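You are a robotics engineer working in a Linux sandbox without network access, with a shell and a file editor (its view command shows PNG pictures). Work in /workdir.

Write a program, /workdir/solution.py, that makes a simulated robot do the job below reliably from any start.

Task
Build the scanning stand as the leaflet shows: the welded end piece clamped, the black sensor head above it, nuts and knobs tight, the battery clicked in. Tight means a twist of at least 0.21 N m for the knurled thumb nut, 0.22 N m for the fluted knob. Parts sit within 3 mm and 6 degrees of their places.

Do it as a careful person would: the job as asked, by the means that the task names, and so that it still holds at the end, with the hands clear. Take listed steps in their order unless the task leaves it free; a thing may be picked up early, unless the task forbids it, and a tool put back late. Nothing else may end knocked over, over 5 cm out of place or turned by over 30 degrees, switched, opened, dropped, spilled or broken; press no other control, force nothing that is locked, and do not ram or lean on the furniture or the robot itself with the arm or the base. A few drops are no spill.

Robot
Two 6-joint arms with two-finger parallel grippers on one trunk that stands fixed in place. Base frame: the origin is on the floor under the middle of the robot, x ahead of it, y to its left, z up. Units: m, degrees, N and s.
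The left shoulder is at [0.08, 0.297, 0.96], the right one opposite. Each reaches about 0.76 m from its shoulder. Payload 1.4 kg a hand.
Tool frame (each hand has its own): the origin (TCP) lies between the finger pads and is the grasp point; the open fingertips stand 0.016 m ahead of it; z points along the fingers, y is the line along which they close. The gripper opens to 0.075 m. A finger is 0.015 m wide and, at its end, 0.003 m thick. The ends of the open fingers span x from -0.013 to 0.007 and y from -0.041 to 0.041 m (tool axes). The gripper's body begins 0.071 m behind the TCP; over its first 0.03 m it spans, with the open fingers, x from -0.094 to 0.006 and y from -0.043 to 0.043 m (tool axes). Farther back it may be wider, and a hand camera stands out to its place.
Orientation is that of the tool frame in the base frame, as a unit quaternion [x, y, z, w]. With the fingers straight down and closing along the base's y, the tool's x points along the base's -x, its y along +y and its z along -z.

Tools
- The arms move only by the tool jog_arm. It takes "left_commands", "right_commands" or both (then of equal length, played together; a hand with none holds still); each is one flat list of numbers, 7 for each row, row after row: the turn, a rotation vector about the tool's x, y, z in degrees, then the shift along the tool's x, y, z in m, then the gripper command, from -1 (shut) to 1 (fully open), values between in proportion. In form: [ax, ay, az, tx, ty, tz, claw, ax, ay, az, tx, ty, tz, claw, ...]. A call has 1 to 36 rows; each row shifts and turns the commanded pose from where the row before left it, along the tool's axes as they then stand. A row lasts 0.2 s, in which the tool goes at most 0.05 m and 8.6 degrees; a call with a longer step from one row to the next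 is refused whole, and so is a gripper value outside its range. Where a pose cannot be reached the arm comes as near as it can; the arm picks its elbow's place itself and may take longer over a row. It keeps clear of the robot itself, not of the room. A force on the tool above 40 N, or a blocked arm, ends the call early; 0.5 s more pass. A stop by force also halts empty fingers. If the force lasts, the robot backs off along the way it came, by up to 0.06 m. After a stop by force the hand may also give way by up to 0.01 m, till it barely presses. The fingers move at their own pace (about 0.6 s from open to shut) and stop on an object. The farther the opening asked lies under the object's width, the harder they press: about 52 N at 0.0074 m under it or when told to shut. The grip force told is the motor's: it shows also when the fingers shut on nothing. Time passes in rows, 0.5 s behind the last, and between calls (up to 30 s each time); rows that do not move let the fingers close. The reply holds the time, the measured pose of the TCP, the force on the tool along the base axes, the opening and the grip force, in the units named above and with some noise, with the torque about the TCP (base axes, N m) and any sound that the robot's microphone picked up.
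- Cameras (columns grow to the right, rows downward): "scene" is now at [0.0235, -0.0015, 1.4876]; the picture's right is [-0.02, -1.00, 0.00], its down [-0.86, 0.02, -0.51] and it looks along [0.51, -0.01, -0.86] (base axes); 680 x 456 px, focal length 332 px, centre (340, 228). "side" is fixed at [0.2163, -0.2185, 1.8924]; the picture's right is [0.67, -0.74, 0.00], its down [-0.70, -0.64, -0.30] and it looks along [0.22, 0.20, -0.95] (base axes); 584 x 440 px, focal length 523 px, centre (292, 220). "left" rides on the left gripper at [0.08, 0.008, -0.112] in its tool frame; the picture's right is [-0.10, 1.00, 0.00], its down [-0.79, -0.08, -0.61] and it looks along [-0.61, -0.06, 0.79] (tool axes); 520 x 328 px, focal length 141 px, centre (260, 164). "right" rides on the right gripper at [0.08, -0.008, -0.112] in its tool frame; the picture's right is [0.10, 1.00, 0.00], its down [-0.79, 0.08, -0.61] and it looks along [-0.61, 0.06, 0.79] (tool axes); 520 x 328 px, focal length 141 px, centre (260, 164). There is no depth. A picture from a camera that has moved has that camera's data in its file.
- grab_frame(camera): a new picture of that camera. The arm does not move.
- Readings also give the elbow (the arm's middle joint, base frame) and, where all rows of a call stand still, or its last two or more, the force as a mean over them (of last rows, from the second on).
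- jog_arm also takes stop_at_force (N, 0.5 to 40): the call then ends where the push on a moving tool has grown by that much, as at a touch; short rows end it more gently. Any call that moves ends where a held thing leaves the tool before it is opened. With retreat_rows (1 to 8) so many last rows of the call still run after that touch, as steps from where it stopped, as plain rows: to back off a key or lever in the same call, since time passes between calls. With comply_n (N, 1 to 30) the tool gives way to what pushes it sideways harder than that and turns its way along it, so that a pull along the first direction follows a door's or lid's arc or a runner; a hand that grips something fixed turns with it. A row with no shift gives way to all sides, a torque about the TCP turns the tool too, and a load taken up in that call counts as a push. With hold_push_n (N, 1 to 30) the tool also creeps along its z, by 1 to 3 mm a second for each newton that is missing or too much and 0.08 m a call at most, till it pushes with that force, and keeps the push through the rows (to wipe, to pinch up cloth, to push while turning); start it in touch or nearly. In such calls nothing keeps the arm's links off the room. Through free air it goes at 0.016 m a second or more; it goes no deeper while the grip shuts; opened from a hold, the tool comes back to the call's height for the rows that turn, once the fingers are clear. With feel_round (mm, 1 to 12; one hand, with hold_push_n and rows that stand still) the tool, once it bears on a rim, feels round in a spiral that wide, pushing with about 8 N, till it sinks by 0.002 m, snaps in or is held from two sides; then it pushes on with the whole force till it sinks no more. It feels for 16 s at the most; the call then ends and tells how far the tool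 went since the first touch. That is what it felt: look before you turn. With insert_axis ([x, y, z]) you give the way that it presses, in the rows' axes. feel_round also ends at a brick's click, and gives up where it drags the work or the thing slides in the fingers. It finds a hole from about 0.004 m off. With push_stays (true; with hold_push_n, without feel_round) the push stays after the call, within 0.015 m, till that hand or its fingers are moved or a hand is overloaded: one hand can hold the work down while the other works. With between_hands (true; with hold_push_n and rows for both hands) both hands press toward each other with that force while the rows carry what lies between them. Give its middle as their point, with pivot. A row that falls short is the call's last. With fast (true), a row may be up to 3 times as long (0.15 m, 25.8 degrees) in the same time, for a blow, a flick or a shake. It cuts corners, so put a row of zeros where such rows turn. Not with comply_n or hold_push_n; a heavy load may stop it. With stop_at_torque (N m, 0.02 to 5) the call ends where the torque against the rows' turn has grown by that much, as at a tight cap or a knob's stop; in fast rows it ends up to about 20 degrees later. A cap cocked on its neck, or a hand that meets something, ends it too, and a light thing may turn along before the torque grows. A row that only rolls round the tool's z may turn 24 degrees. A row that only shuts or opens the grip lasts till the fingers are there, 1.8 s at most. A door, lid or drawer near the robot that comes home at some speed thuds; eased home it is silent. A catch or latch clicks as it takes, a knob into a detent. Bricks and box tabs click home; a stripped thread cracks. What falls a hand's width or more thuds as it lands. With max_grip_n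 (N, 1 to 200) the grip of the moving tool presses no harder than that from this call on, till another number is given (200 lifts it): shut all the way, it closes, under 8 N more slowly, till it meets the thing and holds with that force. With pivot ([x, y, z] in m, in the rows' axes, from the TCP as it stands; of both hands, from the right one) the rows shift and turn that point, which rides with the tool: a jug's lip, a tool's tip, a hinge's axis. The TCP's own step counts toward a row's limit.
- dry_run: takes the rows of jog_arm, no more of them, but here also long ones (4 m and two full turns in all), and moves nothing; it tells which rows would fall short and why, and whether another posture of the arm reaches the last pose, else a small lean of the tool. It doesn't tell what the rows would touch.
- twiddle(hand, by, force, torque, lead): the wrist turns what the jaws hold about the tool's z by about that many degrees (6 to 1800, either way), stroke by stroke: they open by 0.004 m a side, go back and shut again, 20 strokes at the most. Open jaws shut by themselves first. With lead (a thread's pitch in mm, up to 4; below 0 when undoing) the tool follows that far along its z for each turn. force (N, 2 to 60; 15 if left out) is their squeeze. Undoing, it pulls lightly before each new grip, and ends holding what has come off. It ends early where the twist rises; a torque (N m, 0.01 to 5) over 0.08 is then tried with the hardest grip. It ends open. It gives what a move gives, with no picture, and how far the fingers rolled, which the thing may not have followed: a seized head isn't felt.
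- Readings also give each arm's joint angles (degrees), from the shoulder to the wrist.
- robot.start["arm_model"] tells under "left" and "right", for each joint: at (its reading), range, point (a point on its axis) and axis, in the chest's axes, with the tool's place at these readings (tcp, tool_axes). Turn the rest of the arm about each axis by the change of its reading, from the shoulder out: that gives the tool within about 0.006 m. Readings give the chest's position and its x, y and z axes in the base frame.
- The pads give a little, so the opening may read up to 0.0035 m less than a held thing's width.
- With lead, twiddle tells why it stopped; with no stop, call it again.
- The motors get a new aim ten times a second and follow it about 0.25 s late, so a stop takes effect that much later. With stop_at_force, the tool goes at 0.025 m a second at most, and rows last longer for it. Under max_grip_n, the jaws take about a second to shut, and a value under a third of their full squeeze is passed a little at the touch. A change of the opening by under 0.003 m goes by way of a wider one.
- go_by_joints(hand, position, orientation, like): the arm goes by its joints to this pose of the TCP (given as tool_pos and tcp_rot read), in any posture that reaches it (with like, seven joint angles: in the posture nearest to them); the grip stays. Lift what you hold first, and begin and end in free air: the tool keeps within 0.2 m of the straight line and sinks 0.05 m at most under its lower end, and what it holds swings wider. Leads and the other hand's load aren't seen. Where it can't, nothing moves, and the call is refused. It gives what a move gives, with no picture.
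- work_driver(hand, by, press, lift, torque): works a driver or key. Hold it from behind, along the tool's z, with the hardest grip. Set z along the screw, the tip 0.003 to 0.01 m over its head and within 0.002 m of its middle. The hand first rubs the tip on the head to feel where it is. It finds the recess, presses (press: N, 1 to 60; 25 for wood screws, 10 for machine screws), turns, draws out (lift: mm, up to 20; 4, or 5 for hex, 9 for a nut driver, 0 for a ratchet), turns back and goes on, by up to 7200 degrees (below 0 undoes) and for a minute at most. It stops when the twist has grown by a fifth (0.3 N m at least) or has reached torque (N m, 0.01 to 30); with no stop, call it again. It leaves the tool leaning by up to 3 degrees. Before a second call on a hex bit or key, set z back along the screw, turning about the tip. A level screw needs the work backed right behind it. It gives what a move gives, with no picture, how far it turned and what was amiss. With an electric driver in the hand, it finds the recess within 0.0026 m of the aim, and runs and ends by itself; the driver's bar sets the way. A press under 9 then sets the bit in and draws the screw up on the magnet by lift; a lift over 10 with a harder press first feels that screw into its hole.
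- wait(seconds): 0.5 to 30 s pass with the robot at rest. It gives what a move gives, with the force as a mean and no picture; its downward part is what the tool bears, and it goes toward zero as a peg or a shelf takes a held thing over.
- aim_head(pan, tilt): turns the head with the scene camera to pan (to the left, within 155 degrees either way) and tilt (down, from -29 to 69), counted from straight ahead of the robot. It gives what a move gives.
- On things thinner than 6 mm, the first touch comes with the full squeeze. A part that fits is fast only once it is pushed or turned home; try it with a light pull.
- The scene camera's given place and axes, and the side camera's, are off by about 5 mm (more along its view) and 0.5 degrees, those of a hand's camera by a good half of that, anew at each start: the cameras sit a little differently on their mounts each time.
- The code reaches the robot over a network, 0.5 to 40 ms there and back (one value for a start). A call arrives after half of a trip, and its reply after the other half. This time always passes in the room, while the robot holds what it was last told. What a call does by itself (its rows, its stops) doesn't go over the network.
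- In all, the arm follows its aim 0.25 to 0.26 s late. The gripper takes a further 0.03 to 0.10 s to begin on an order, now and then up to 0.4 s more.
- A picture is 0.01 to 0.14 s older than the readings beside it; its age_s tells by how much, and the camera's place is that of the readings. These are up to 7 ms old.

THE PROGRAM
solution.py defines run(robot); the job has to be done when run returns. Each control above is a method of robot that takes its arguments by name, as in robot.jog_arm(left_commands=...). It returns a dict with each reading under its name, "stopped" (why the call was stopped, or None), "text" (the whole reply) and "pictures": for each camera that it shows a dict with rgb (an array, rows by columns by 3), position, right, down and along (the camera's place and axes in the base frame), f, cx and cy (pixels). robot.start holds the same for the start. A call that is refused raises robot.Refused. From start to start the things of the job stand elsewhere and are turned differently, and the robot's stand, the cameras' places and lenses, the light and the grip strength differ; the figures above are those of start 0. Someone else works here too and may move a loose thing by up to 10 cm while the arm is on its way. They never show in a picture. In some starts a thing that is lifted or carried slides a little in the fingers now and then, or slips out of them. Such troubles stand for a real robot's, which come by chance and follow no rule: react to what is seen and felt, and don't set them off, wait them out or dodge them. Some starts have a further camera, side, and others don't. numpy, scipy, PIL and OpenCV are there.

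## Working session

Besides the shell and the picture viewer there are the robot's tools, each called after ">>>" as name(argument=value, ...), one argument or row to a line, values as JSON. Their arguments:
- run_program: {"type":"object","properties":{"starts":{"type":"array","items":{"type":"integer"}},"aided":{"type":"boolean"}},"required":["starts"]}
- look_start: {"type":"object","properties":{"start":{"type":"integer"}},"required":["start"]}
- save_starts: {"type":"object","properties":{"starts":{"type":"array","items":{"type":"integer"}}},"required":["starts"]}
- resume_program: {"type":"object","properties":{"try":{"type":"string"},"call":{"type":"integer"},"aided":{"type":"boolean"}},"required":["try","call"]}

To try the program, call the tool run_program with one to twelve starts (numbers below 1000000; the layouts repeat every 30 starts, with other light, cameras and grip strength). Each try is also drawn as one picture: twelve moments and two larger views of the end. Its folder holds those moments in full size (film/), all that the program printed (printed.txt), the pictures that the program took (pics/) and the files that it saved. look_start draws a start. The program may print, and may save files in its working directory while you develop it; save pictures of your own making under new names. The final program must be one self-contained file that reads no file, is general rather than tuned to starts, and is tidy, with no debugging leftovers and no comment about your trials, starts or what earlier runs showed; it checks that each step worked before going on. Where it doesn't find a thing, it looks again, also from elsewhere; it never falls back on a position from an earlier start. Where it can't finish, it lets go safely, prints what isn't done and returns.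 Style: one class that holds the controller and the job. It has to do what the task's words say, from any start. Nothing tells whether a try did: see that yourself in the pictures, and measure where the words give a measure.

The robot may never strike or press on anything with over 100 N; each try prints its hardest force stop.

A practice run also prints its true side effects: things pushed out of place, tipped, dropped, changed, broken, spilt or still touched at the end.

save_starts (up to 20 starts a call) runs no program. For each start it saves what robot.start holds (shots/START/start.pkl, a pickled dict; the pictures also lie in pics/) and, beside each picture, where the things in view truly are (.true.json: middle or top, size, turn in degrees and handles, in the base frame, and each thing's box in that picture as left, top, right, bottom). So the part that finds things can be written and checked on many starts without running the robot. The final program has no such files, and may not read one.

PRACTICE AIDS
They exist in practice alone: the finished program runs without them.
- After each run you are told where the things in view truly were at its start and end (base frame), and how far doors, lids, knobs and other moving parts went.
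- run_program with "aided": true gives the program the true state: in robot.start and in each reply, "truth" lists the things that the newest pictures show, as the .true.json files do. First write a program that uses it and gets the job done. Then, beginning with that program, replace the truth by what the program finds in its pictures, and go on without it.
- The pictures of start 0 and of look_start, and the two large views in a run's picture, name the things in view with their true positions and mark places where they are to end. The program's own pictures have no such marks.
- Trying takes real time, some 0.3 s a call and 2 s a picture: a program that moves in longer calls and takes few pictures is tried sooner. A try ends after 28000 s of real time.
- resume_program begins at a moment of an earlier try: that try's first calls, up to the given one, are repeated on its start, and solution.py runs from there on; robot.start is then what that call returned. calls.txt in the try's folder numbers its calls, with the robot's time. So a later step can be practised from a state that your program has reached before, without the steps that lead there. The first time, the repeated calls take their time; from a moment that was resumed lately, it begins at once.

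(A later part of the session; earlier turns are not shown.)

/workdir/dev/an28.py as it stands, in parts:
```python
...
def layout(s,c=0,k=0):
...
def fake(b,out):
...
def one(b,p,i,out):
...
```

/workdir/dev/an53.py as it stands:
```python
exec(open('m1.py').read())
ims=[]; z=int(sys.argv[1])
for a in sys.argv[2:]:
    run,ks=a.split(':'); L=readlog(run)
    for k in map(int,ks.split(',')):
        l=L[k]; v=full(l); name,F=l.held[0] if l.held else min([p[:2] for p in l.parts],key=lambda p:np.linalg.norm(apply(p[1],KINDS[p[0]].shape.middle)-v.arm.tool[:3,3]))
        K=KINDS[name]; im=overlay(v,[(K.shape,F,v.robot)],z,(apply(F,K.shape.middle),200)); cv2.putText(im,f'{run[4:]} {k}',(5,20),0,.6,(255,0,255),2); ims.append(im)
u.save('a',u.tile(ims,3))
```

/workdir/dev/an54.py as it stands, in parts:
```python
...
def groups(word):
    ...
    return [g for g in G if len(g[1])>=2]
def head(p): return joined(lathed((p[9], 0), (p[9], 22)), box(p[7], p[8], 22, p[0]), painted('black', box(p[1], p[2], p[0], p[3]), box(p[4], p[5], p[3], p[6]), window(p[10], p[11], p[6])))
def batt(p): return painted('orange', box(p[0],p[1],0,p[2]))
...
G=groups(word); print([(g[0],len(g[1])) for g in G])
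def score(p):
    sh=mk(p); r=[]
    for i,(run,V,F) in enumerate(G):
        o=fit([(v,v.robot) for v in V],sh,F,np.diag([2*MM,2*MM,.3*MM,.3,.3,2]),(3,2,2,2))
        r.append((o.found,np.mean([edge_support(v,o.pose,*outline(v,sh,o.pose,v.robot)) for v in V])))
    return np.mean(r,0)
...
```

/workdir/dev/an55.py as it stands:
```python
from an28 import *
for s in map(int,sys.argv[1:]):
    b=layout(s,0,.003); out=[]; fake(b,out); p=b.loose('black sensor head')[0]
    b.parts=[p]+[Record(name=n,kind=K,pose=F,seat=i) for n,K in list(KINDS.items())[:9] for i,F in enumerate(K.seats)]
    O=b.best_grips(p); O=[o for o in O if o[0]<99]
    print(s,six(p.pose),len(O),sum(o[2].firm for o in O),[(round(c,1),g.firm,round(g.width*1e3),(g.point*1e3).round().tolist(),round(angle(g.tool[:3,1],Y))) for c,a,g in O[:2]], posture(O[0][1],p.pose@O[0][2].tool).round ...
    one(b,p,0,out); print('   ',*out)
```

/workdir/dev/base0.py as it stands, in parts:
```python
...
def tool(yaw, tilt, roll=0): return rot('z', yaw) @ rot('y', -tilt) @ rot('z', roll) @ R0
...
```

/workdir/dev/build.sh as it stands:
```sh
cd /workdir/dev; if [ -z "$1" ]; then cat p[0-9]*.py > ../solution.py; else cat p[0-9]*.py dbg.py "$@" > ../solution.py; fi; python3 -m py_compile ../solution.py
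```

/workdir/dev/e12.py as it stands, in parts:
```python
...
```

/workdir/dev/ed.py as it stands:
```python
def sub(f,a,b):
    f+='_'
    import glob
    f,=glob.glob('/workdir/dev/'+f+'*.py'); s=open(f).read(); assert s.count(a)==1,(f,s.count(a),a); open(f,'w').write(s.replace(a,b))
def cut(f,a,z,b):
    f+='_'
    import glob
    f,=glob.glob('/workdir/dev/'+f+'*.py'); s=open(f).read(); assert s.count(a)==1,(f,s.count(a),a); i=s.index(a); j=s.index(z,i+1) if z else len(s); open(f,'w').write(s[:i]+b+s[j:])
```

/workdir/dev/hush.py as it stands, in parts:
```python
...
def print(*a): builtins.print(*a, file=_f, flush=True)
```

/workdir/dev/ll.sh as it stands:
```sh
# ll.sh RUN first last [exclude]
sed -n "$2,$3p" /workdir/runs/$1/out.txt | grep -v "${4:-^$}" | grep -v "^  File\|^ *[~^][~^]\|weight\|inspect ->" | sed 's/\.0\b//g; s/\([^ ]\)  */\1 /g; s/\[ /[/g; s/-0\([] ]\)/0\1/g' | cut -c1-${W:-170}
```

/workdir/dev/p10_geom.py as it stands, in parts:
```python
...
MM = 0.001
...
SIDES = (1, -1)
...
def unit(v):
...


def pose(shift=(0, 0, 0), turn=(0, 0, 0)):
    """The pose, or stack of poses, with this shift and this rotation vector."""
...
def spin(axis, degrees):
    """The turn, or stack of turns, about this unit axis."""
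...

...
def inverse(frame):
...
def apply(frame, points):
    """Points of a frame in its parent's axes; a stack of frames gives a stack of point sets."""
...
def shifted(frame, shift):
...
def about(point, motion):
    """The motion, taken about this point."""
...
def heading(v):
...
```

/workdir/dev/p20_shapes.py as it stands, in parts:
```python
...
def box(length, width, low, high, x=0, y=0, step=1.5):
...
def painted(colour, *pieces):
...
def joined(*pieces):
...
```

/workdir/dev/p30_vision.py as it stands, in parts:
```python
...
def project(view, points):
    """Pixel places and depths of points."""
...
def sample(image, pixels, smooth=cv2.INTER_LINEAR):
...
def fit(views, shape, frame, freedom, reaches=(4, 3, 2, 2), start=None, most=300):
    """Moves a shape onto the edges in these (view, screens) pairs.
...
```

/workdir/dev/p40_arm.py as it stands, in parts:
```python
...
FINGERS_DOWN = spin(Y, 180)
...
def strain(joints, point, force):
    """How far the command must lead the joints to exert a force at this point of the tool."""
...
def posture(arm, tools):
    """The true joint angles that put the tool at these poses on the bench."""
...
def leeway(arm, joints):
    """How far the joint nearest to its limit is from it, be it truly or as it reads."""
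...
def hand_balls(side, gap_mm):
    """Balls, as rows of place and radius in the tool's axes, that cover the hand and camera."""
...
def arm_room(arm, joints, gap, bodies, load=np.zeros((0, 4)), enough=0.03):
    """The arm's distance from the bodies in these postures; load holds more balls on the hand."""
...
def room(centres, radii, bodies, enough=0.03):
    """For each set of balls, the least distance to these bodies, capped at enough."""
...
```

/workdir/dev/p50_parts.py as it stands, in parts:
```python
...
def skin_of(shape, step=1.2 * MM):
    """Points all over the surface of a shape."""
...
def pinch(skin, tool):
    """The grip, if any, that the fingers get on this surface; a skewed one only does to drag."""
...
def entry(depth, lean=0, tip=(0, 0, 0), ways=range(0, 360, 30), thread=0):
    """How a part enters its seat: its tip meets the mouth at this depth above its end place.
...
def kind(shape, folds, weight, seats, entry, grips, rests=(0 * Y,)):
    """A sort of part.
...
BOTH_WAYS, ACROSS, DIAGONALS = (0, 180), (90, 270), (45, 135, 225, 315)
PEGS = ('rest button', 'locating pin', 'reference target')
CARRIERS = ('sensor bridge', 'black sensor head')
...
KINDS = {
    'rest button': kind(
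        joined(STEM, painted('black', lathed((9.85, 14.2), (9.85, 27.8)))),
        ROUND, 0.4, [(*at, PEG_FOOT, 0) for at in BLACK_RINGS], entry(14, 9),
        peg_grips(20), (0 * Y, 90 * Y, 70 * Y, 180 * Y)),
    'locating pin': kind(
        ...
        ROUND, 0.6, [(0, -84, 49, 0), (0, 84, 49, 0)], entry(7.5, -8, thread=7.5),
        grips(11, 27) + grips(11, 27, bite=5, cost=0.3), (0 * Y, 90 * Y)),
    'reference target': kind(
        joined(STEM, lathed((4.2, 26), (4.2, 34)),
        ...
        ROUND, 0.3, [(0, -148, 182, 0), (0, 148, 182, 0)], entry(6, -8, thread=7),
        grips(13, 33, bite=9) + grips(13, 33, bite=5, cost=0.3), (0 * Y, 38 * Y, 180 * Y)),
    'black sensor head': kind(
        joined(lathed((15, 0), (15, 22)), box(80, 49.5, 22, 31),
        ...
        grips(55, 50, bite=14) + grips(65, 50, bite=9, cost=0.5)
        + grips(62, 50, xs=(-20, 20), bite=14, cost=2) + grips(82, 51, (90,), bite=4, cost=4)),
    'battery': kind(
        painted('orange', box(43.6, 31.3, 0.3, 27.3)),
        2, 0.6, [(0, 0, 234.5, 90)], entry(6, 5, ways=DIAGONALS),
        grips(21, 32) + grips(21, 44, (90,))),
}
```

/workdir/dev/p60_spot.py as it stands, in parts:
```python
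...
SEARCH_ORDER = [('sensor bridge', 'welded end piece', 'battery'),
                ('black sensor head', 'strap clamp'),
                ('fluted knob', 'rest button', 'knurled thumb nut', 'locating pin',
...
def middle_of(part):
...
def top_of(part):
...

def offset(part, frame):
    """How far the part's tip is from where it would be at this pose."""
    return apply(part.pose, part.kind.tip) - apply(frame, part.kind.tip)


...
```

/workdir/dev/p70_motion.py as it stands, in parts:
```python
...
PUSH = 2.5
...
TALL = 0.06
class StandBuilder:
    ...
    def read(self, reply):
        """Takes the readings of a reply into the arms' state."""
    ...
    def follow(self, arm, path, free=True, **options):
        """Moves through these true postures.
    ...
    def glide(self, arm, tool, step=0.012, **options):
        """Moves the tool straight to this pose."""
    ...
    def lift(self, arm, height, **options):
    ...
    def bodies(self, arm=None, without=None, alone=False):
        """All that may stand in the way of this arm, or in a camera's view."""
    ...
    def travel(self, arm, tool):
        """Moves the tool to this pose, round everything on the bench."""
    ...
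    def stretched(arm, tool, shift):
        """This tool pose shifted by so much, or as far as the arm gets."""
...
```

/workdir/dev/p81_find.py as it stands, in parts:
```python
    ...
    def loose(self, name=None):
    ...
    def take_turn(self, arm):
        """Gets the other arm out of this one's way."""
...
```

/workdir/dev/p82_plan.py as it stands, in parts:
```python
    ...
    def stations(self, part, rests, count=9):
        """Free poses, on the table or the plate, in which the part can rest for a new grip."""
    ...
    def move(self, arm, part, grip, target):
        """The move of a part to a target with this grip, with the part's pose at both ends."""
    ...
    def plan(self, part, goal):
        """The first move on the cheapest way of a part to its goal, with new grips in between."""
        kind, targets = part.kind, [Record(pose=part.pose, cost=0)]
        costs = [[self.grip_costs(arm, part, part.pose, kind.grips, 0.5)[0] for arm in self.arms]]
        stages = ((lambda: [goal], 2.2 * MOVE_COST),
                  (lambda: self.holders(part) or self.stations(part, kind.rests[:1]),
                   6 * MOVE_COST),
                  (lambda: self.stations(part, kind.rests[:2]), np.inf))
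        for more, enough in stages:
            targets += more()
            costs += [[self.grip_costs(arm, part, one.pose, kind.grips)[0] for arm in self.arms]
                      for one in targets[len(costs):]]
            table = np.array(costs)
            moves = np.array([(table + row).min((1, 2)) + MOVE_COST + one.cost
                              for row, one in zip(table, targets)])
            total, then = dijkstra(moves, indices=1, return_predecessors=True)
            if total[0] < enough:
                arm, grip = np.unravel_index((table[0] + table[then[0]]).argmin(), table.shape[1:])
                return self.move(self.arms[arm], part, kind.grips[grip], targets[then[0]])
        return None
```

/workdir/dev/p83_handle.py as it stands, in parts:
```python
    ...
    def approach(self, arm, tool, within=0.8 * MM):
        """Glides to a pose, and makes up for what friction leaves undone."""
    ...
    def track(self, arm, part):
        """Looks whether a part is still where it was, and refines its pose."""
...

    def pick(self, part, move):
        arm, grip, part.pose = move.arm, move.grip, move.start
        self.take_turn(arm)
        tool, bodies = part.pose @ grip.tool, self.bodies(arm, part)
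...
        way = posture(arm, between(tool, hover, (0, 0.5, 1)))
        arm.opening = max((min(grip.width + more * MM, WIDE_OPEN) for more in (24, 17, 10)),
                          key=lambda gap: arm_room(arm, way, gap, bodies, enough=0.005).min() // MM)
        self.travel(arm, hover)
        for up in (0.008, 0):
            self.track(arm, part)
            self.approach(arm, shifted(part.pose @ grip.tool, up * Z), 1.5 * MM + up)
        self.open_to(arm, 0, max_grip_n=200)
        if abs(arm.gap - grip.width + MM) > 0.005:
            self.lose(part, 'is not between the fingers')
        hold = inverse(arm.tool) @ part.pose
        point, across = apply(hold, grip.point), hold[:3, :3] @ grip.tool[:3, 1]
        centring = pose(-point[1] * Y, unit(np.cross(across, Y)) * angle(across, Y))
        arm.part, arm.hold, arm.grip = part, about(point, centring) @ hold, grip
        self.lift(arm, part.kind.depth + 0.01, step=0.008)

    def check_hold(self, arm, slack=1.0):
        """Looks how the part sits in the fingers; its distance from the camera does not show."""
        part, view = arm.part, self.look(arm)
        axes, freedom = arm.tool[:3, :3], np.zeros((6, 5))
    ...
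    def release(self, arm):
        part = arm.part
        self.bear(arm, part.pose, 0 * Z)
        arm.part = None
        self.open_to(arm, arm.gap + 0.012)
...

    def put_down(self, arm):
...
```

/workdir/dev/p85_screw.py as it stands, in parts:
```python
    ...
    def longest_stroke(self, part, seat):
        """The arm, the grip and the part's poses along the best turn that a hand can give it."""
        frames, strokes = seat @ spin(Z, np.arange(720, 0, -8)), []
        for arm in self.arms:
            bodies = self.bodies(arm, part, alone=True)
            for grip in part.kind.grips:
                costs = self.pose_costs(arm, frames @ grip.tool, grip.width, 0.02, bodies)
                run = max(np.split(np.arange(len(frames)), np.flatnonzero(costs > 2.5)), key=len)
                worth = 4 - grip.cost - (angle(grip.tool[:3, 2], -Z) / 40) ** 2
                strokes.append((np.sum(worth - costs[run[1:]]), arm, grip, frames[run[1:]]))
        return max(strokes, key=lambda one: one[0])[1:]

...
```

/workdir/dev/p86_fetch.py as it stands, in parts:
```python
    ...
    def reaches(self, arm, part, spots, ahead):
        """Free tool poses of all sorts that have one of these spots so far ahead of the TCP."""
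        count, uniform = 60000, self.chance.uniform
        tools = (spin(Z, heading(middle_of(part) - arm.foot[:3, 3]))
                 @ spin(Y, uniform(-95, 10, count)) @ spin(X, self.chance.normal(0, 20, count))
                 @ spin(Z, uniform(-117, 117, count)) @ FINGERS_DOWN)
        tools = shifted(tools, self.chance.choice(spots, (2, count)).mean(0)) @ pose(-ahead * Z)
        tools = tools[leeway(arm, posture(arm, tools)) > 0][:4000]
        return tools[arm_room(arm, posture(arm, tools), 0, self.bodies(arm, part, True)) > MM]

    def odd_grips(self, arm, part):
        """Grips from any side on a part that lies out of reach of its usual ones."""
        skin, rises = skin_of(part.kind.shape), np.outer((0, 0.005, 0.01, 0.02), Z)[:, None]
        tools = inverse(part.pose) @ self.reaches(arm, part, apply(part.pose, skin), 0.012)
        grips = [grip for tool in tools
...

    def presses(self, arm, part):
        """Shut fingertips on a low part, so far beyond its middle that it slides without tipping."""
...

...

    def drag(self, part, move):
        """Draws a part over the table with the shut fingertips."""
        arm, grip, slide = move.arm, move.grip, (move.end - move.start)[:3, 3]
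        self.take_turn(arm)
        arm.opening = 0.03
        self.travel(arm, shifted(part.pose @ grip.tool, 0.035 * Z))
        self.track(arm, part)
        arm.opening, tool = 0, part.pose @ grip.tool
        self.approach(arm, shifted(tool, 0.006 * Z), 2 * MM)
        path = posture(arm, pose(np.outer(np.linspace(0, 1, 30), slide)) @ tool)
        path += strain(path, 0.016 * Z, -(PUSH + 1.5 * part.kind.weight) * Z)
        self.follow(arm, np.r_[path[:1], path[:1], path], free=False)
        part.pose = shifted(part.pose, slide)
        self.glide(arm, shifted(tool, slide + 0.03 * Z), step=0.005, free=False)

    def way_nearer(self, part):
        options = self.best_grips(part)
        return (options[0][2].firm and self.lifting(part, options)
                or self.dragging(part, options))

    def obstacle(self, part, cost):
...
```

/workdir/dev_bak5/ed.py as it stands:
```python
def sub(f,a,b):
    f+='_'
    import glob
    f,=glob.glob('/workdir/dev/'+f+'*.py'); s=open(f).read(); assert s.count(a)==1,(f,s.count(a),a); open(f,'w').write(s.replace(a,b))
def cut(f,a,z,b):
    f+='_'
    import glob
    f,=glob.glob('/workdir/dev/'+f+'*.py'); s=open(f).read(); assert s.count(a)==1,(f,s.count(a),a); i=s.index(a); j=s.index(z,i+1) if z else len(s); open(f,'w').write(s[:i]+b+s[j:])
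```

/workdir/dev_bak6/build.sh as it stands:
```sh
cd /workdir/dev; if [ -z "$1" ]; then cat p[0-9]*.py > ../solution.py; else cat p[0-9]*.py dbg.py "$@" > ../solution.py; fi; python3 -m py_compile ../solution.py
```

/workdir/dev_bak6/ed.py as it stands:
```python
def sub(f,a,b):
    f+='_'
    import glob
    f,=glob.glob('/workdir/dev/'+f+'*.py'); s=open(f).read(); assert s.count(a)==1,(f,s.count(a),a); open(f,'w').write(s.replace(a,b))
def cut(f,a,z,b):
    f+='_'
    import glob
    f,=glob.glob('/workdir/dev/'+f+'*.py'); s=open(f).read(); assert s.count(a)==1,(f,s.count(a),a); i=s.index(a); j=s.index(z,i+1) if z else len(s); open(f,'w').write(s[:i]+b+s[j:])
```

View /workdir/v/a.png

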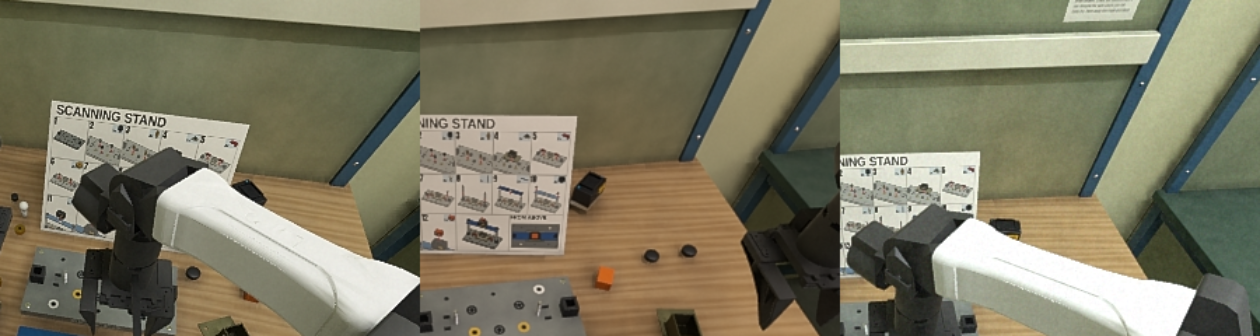

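```bash
cd /workdir/dev; cat > /tmp/e.py <<'E'
from ed import *
cut('p86','        count, uniform = 60000','    def odd_grips','''        count, uniform, found = 30000, self.chance.uniform, np.zeros((0, 4, 4))
        for _ in range(20):
            tools = (spin(Z, heading(middle_of(part) - arm.foot[:3, 3]))
                     @ spin(Y, uniform(-95, 10, count)) @ spin(X, self.chance.normal(0, 22, count))
                     @ spin(Z, uniform(-117, 117, count)) @ FINGERS_DOWN)
            tools = shifted(tools, self.chance.choice(spots, (2, count)).mean(0)) @ pose(-ahead * Z)
            tools = tools[leeway(arm, posture(arm, tools)) > 0][:4000]
            spare = arm_room(arm, posture(arm, tools), 0, self.bodies(arm, part, True), enough=2 * MM)
            found = np.r_[found, tools[spare > MM]]
            if not 0 < len(found) < 3000:
                break
        return found

''')
cut('p86','    def drag(self','    def way_nearer','''    def drag(self, part, move):
        """Draws a part over the table, between the fingers or under their shut tips."""
        arm, grip, slide = move.arm, move.grip, (move.end - move.start)[:3, 3]
        if grip.width:
            self.grasp(part, move)
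            self.glide(arm, shifted(arm.tool, slide + 2 * MM * Z), step=0.004, free=False)
            return self.release(arm)
        self.take_turn(arm)
        arm.opening = 0.03
        self.travel(arm, shifted(part.pose @ grip.tool, 0.035 * Z))
        self.track(arm, part)
        arm.opening, tool = 0, part.pose @ grip.tool
        self.approach(arm, shifted(tool, 0.006 * Z), 2 * MM)
        path = posture(arm, pose(np.outer(np.linspace(0, 1, 30), slide)) @ tool)
        path += strain(path, 0.016 * Z, -(PUSH + 1.5 * part.kind.weight) * Z)
        self.follow(arm, np.r_[path[:1], path[:1], path], free=False)
        part.pose = shifted(part.pose, slide)
        return self.glide(arm, shifted(tool, slide + 0.03 * Z), step=0.005, free=False)

''')
sub('p83','    def pick(self, part, move):\n','    def grasp(self, part, move):\n')
sub('p83','''about(point, centring) @ hold, grip
        self.lift(arm, part.kind.depth + 0.01, step=0.008)
''','''about(point, centring) @ hold, grip

    def pick(self, part, move):
        self.grasp(part, move)
        self.lift(move.arm, part.kind.depth + 0.01, step=0.008)
''')
E
PYTHONPATH=. python3 /tmp/e.py; export OMP_NUM_THREADS=1; time (python3 an55.py 16 46 76 17 > /tmp/a 2>&1 & python3 an55.py 26 56 86 47; wait); cat /tmp/a
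```

```text
26 [ 328.00 -279.00    0.00    0.00    0.00  135.00] 0 0 [] 
    X[328.0, -279.0, 40.0] nsor head
56 [ 328.00 -279.00    0.00    0.00    0.00  135.00] 0 0 [] 
    X[328.0, -279.0, 40.0] nsor head
86 [ 328.00 -279.00    0.00    0.00    0.00  135.00] 0 0 [] 
    X[328.0, -279.0, 40.0] nsor head
47 [ 276.00 -294.00    0.00   -0.00   -0.00  -99.00] 3 3 [(np.float64(4.8), True, 51, [0.0, 0.0, 82.0], 90), (np.float64(5.1), True, 51, [0.0, 0.0, 82.0], 90)] [ -2.00  66.00 -31.00 -98.00  -6.00  -3.00]
    hea-r
16 [ 316.00 -332.00    0.00    0.00    0.00   32.00] 19 0 [(np.float64(5.4), False, 55, [-24.0, -0.0, 69.0], 15), (np.float64(5.4), False, 55, [-26.0, -0.0, 70.0], 16)] [  -8.00   77.00  -45.00 -101.00   23.00   11.00]
    drag[-112.0, 5.0] hea-r
46 [ 316.00 -332.00    0.00    0.00    0.00   32.00] 17 0 [(np.float64(5.4), False, 55, [-24.0, -0.0, 69.0], 15), (np.float64(5.5), False, 55, [-26.0, -0.0, 70.0], 16)] [  -8.00   78.00  -46.00 -100.00   23.00   11.00]
    drag[-112.0, 5.0] hea-r
76 [ 316.00 -332.00    0.00    0.00    0.00   32.00] 18 0 [(np.float64(5.4), False, 55, [-24.0, -0.0, 69.0], 15), (np.float64(5.5), False, 55, [-26.0, -0.0, 70.0], 16)] [  -8.00   78.00  -45.00 -100.00   23.00   11.00]
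    drag[-112.0, 5.0] hea-r
17 [ 276.00 -294.00    0.00   -0.00   -0.00  -99.00] 2 2 [(np.float64(4.8), True, 51, [0.0, 0.0, 82.0], 90), (np.float64(5.1), True, 51, [0.0, 0.0, 82.0], 90)] [ -2.00  66.00 -31.00 -98.00  -6.00  -3.00]
    hea-r
real	1m24.155s
user	2m38.234s
sys	0m7.344s
```

```bash
cd /workdir/dev; cat > an56.py <<'E'
from an28 import *
for s in map(int,sys.argv[1:]):
    b=layout(s,0,.003); p=b.loose('black sensor head')[0]; arm=b.arms[1]
    b.parts=[p]+[Record(name=n,kind=K,pose=F,seat=i) for n,K in list(KINDS.items())[:9] for i,F in enumerate(K.seats)]
    skin=skin_of(p.kind.shape); T=b.reaches(arm,p,apply(p.pose,skin),.012); print(s,len(T))
    G=sorted([g for t in inverse(p.pose)@T if (g:=pinch(skin,t))],key=lambda g:g.cost); print(len(G))
    rises=np.outer((0, 0.005, 0.01, 0.02), Z)[:, None]; R=[]
    for g in G:
        balls=hand_balls(0,round(g.width/MM)+17); t=p.pose@g.tool
        r=room(apply(t,balls[:,:3])+rises,balls[:,3],[(p.kind.shape,p.pose)])*1e3
        P=posture(arm,np.array([shifted(t,u*Z) for u in (0,.016,.032)]))
        R.append((r.min(),f'c{g.cost:.1f} w{g.width*1e3:.0f} pt{(g.point*1e3).round()} y{g.tool[:3,1]} self{r.round(1)} lee{leeway(arm,P).round()} room {arm_room(arm,P,g.width+.01,b.bodies(arm,p,True)).min()*1e3:.1f}'))
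    for r in sorted(R,reverse=True)[:10]: print(r[1].replace('.00',''))
E
export OMP_NUM_THREADS=1; python3 an56.py 26 17
```

```text
26 3127
80
c4.9 w61 pt[ 20  18  52] y[ 0.05  0.33 -0.94] self[ 5.50  3.70  0.20  0.40] lee[ 11  11  11] room 8.0
c4.4 w61 pt[  0  21  51] y[ 0.12 -0.34  0.93] self[ 4.40  3.90  0.10  0.10] lee[ 17  20  23] room 5.2
c5.1 w61 pt[ 31  21  51] y[ 0.08  0.21 -0.98] self[ 7.80  3.30 -0.70 -0.40] lee[ 17  17  17] room 6.5
c4.7 w62 pt[-2 21 51] y[ 0.13 -0.33  0.93] self[ 4.70  4.20 -0.30 -0.80] lee[ 13  18  21] room 3.5
c4.0 w60 pt[  1  21  51] y[-0.05  0.29 -0.96] self[ 5  3.60 -0.80 -1] lee[ 7  7  7] room -1.5
c4.5 w60 pt[ 17  21  51] y[-0.13 -0.31  0.94] self[ 4.30  3.40 -1.20 -1] lee[ 24  26  28] room 13.0
c4.5 w61 pt[ 13  21  51] y[-0.04  0.24 -0.97] self[ 6.90  3.60 -1.10 -1.60] lee[ 13  13  13] room -9.9
c4.1 w60 pt[ 10  21  51] y[ 0.04  0.26 -0.96] self[ 5.50  3.30 -1 -1.60] lee[ 16  16  16] room -2.0
c4.0 w60 pt[  5  21  51] y[ 0.06  0.29 -0.96] self[ 4.70  3.30 -0.90 -1.60] lee[ 14  14  14] room 4.0
c4.9 w62 pt[ 22  21  51] y[-0.16 -0.23  0.96] self[ 7.20  3.30 -1.10 -1.70] lee[ 33  33  33] room 9.3
17 3140
29
c3.5 w57 pt[ -9 -21  52] y[-0  0.37  0.93] self[ 1.60  2.90  0.30  0.60] lee[ 24  24  24] room 14.1
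c3.8 w59 pt[-10 -21  52] y[-0.01 -0.28 -0.96] self[ 5  3.30 -0.80 -0.60] lee[ 30  30  30] room 9.8
c4.0 w59 pt[  5 -21  51] y[-0.08  0.34  0.94] self[ 2.80  3.30 -0.90 -0.90] lee[ 34  34  34] room 10.5
c4.5 w61 pt[ -0 -21  51] y[-0.16  0.34  0.93] self[ 2.20  3.40 -0.40 -1.10] lee[ 34  34  34] room 11.1
c4.4 w60 pt[  1 -20  51] y[ 0.09  0.40  0.91] self[ 0.60  3.80 -0.90 -1.10] lee[ 20  20  20] room 10.8
c4.2 w59 pt[ -8 -21  51] y[ 0.05  0.39  0.92] self[ 0.80  3.50 -0.70 -1.50] lee[ 24  24  24] room 7.6
c4.1 w52 pt[38 -4 47] y[-0.14 -0.03  0.99] self[ 2  3.20 -1.50 -1.80] lee[ 27  28  29] room -7.6
c4.1 w61 pt[ -0 -21  51] y[ 0.12  0.36  0.92] self[ 2.70  3.70 -1 -1.90] lee[ 17  17  17] room 10.9
c3.5 w59 pt[ 11 -21  51] y[-0.01  0.28  0.96] self[ 4.20  3.30 -1.40 -2.10] lee[ 26  26  26] room 9.8
c4.8 w61 pt[  5 -21  51] y[-0.11  0.19  0.98] self[ 7.40  2.90 -1.20 -2.20] lee[ 35  35  35] room 5.8
```

```bash
cd /workdir/dev; cat > /tmp/e.py <<'E'
from ed import *
cut('p86','        skin, rises = skin_of','    def presses','''        skin, steps = skin_of(part.kind.shape), np.array([0, 0.005, 0.01, 0.02])[:, None, None]
        tools = inverse(part.pose) @ self.reaches(arm, part, apply(part.pose, skin), 0.012)
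        grips = [grip for tool in tools
                 if (grip := pinch(skin, tool)) and (grip.firm or top_of(part) > TALL)]
        return [grip for grip in sorted(grips, key=lambda one: one.cost)[:200]
                for balls in [hand_balls(0, min(round(grip.width / MM) + 17, 75))]
                if room(apply(part.pose @ grip.tool, balls[:, :3]) + steps * way_out(part, grip),
                        balls[:, 3], [(part.kind.shape, part.pose)]).min() > MM]

''')
sub('p60','''def offset(part, frame):''','''def way_out(part, grip):
    """The way by which the open fingers leave a part: upward, but backward from a skewed grip."""
    return Z if grip.firm else unit((part.pose @ grip.tool)[:3, 2] * (-1, -1, 0))


def offset(part, frame):''')
sub('p83','''        hover = self.stretched(arm, tool, max(top_of(part) + 0.022 - tool[2, 3], 0.025) * Z)
''','''        out = way_out(part, grip)
        hover = self.stretched(arm, tool, max(top_of(part) + 0.022 - tool[2, 3], 0.025) * out)
''')
sub('p83','''        for up in (0.008, 0):
            self.track(arm, part)
            self.approach(arm, shifted(part.pose @ grip.tool, up * Z), 1.5 * MM + up)
''','''        for short in (0.008 if grip.firm else 0.025, 0):
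            self.track(arm, part)
            self.approach(arm, shifted(part.pose @ grip.tool, short * out),
                          1.5 * MM + short * grip.firm)
''')
sub('p83','''        self.lift(arm, np.clip(top_of(part) + 0.022 - arm.tool[2, 3], 0.02, 0.04))
''','''        clear = np.clip(top_of(part) + 0.022 - arm.tool[2, 3], 0.02, 0.04)
        self.glide(arm, self.stretched(arm, arm.tool, clear * way_out(part, arm.grip)))
''')
E
PYTHONPATH=. python3 /tmp/e.py; export OMP_NUM_THREADS=1; time (python3 an55.py 46 86 > /tmp/a 2>&1 & python3 an55.py 26 56; wait); cat /tmp/a;  rm -f ../v/*; python3 an53.py 6 030_start1:104,105,106 028_start9:67,68,69
```

```text
26 [ 328.00 -279.00    0.00    0.00    0.00  135.00] 18 0 [(np.float64(5.6), False, 60, [6.0, 21.0, 51.0], 75), (np.float64(5.7), False, 62, [2.0, 21.0, 51.0], 76)] [ -13.00   90.00  -52.00 -106.00   40.00  105.00]
    drag[-111.0, 12.0] hea-r
56 [ 328.00 -279.00    0.00    0.00    0.00  135.00] 18 0 [(np.float64(5.7), False, 62, [2.0, 21.0, 51.0], 76), (np.float64(6.0), False, 60, [6.0, 21.0, 51.0], 75)] [ -10.00   85.00  -41.00 -117.00   24.00   98.00]
    drag[-111.0, 12.0] hea-r
46 [ 316.00 -332.00    0.00    0.00    0.00   32.00] 28 0 [(np.float64(4.9), False, 61, [-32.0, 5.0, 51.0], 90), (np.float64(5.4), False, 61, [-33.0, -10.0, 51.0], 91)] [ -13.00   84.00  -39.00 -120.00   25.00  -79.00]
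    drag[-112.0, 5.0] hea-r
86 [ 328.00 -279.00    0.00    0.00    0.00  135.00] 19 0 [(np.float64(5.7), False, 62, [2.0, 21.0, 51.0], 76), (np.float64(5.8), False, 60, [6.0, 21.0, 51.0], 75)] [ -10.00   85.00  -41.00 -117.00   24.00   98.00]
    drag[-111.0, 12.0] hea-r
real	1m1.789s
user	1m50.102s
sys	0m6.110s
```

View /workdir/v/a.png

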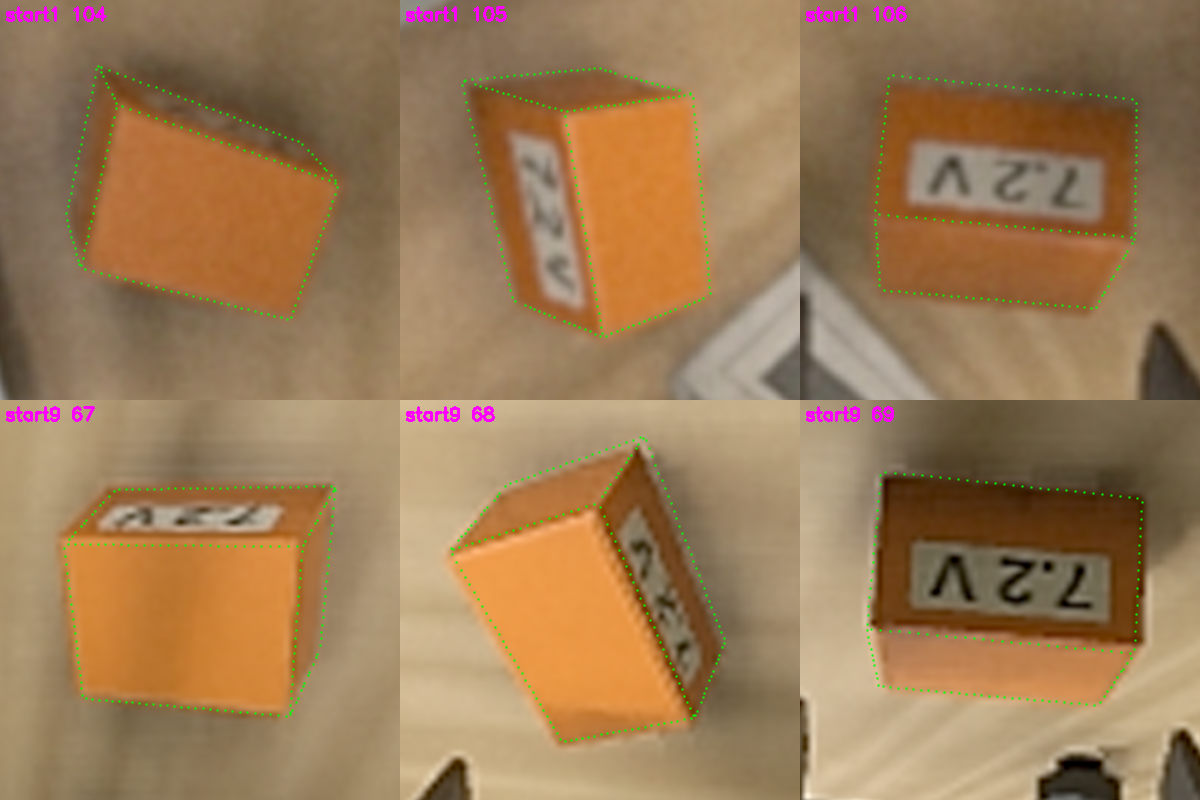

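```bash
cd /workdir/dev; cat > an57.py <<'E'
s=open('an54.py').read(); exec(s[:s.index('def head')])
G=groups('battery')
def mk(p): return joined(painted('orange',box(p[0],p[1],p[6],p[2])),*[box(p[3],.2,p[4],p[5],y=p[1]/2*s) for s in SIDES])
p=np.array([43.6,31.3,27.5,32,12,24,.3])
for run,V,F in G:
    sh=mk(p); o=fit([(v,v.robot) for v in V],sh,F,np.diag([2*MM,2*MM,.3*MM,.3,.3,2]),(3,2,2,2)); r=[]
    for v in V:
        e=apply(inverse(o.pose),v.pose[:3,3]); sd=np.sign(e[1])
        if abs(unit(e)[1])>.3:
            c=sample(v.rgb,project(v,apply(o.pose,np.array([(x,15.7*sd,14) for x in (-14,0,14)])*MM))[0][None])[0].mean(0); r.append((int(sd),round(float(c[2]/c[0]),2)))
    print(run,r)
exec(s[s.index('def score'):])
E
export OMP_NUM_THREADS=1; python3 an57.py
```

```text
028_start1 [(-1, 0.71), (-1, 0.73), (-1, 0.72)]
028_start15 [(1, 0.74), (-1, 0.58), (-1, 0.58)]
028_start15 [(-1, 0.72), (-1, 0.72), (-1, 0.71)]
028_start9 [(1, 0.69), (-1, 0.52)]
028_start12 [(1, 0.75), (1, 0.72)]
028_start12 [(1, 0.18)]
030_start1 [(-1, 0.7), (-1, 0.72), (-1, 0.72)]
[ 0.81  0.70]
[ 43.60  31.30  27.50  32.00  12.00  24.00   1.30] [ 0.83  0.71]
[ 43.60  31.30  27.50  32.00  12.00  24.00   1.30] [ 0.83  0.71]
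```

```bash
cd /workdir/dev; cat > /tmp/e.py <<'E'
from ed import *
cut('p50',"        + grips(62, 50, xs=(-20, 20)",None,'''        + grips(62, 50, xs=(-20, 20), bite=14, cost=2) + grips(82, 51, (90,), bite=4, cost=4)
        + grips(48, 50, xs=(-15, 15), cost=1, tilts=(-135, -117, -90, 90, 117, 135))
        + grips(77, 51, (90,), bite=3, cost=4, tilts=(-75, -60, -45, 45, 60, 75)),
        (0 * Y, 90 * Y, 90 * X, 180 * X)),
    'battery': kind(
        joined(painted('orange', box(43.6, 31.3, 0.5, 27.5)),
               *[box(32, 0.2, 12, 24, y=15.7 * s) for s in SIDES]),
        2, 0.6, [(0, 0, 234.5, 90)], entry(6, 5, ways=DIAGONALS),
        grips(21, 32, bite=10) + grips(21, 44, (90,), bite=10) + grips(22, 32, cost=0.3)
        + grips(22, 44, (90,), cost=0.3)
        + grips(11, 44, (90,), cost=1, tilts=(-144, -135, -126, 126, 135, 144)),
        (0 * Y, 90 * X, 90 * Y, 180 * X)),
}

''')
sub('p87','tries=7','tries=10')
E
PYTHONPATH=. python3 /tmp/e.py; cat > an58.py <<'E'
from an28 import *
r=np.random.default_rng(1)
for word in sys.argv[1:]:
  name=[n for n in KINDS if word in n][0]; K=KINDS[name]
  for j,rest in enumerate(K.rests):
    for at in ((0,-.3,0),(-.05,.22,0),(.13,-.15,0))[:3 if j else 1]:
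        b=layout(31,0,.003); out=[]; fake(b,out)
        p=Record(name=name,kind=K,pose=pose(at,r.uniform(0,360)*Z)@rest,seat=None)
        b.parts=[p]+[Record(name=n,kind=k,pose=F,seat=i) for n,k in list(KINDS.items())[:list(KINDS).index(name)] for i,F in enumerate(k.seats)]
        one(b,p,0,out); print(word,j,at,*out,flush=True)
E
export OMP_NUM_THREADS=1; time (timeout 500 python3 an58.py head > /tmp/a 2>&1 & timeout 500 python3 an58.py battery knob; wait); cat /tmp/a
```

```text
battery 0 (0, -0.3, 0) bat-r
battery 1 (0, -0.3, 0) bat-r
battery 1 (-0.05, 0.22, 0) bat-l bat-r
battery 1 (0.13, -0.15, 0) bat-r<c1.4 roll-0 b66> bat-r bat-r
battery 2 (0, -0.3, 0) X[-5.0, -287.0, 22.0] e battery
battery 2 (-0.05, 0.22, 0) bat-l bat-l
battery 2 (0.13, -0.15, 0) drag[-33.0, -115.0] bat-r<c1.5 roll-1 b95> bat-r bat-r
battery 3 (0, -0.3, 0) bat-r bat-r
battery 3 (-0.05, 0.22, 0) X[-50.0, 220.0, 13.0] e battery
battery 3 (0.13, -0.15, 0) drag[0.0, -72.0] drag[-103.0, -44.0] bat-r bat-r
knob 0 (0, -0.3, 0) kno-r
knob 1 (0, -0.3, 0) kno-r
knob 1 (-0.05, 0.22, 0) kno-l kno-r
knob 1 (0.13, -0.15, 0) kno-r
knob 2 (0, -0.3, 0) X[-0.0, -300.0, 11.0] uted knob
knob 2 (-0.05, 0.22, 0) X[-50.0, 220.0, 11.0] uted knob
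knob 2 (0.13, -0.15, 0) drag[-20.0, -77.0] drag[-103.0, -43.0] X[6.0, -271.0, 11.0] uted knob
head 0 (0, -0.3, 0) hea-r
head 1 (0, -0.3, 0) hea-r hea-r
head 1 (-0.05, 0.22, 0) hea-l hea-l
head 1 (0.13, -0.15, 0) hea-r hea-r
head 2 (0, -0.3, 0) hea-r<c1.8 roll-23 b118> hea-r hea-r
head 2 (-0.05, 0.22, 0) hea-l
head 2 (0.13, -0.15, 0) drag[-86.0, -84.0] hea-r hea-r
head 3 (0, -0.3, 0) hea-r hea-r
head 3 (-0.05, 0.22, 0) hea-r hea-r
head 3 (0.13, -0.15, 0) hea-r<c2.1 roll11 b55> hea-r
real	7m59.413s
user	10m9.126s
sys	0m15.825s
```

```bash
cd /workdir/dev; cat > /tmp/e.py <<'E'
from ed import *
sub('p82','''                  (lambda: self.stations(part, kind.rests[:2]), np.inf))
        for more, enough in stages:
''','''                  (lambda: self.stations(part, kind.rests[:2]), np.inf),
                  (lambda: self.stations(part, kind.rests), np.inf))
        for more, enough in stages if np.min(costs) < np.inf else ():
''')
sub('p50','''        grips(11, 27) + grips(11, 27, bite=5, cost=0.3), (0 * Y, 90 * Y)),''','''        grips(11, 27) + grips(11, 27, bite=5, cost=0.3)
        + grips(9, 27, bite=2, cost=1, tilts=FROM_BELOW), (0 * Y, 90 * Y, 180 * Y)),''')
sub('p50','''        grips(13, 33, bite=9) + grips(13, 33, bite=5, cost=0.3), (0 * Y, 38 * Y, 180 * Y)),''','''        grips(13, 33, bite=9) + grips(13, 33, bite=5, cost=0.3)
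        + grips(12, 33, bite=3, cost=1, tilts=FROM_BELOW), (0 * Y, 90 * Y, 38 * Y, 180 * Y)),''')
sub('p50','tilts=(-144, -135, -126, 126, 135, 144))','tilts=FROM_BELOW)')
sub('p50','PEGS = (','FROM_BELOW = (-144, -135, -126, 126, 135, 144, 180)\nPEGS = (')
sub('p85','            for grip in part.kind.grips:\n','            for grip in [one for one in part.kind.grips if one.tool[2, 2] < 0]:\n')
E
PYTHONPATH=. python3 /tmp/e.py; sed -i 's/  for j,rest in enumerate(K.rests):/  for j,rest in list(enumerate(K.rests))[-1:]:/; s/\[:3 if j else 1\]/[:2]/' an58.py; export OMP_NUM_THREADS=1; time (timeout 200 python3 an58.py nut > /tmp/a 2>&1 & timeout 200 python3 an58.py knob; wait); cat /tmp/a; sh build.sh e12.py
```

```text
knob 3 (0, -0.3, 0) kno-r kno-r
knob 3 (-0.05, 0.22, 0) kno-l kno-r
nut 2 (0, -0.3, 0) nut-r nut-r
nut 2 (-0.05, 0.22, 0) nut-l nut-r
real	0m26.040s
user	0m43.169s
sys	0m1.115s
```

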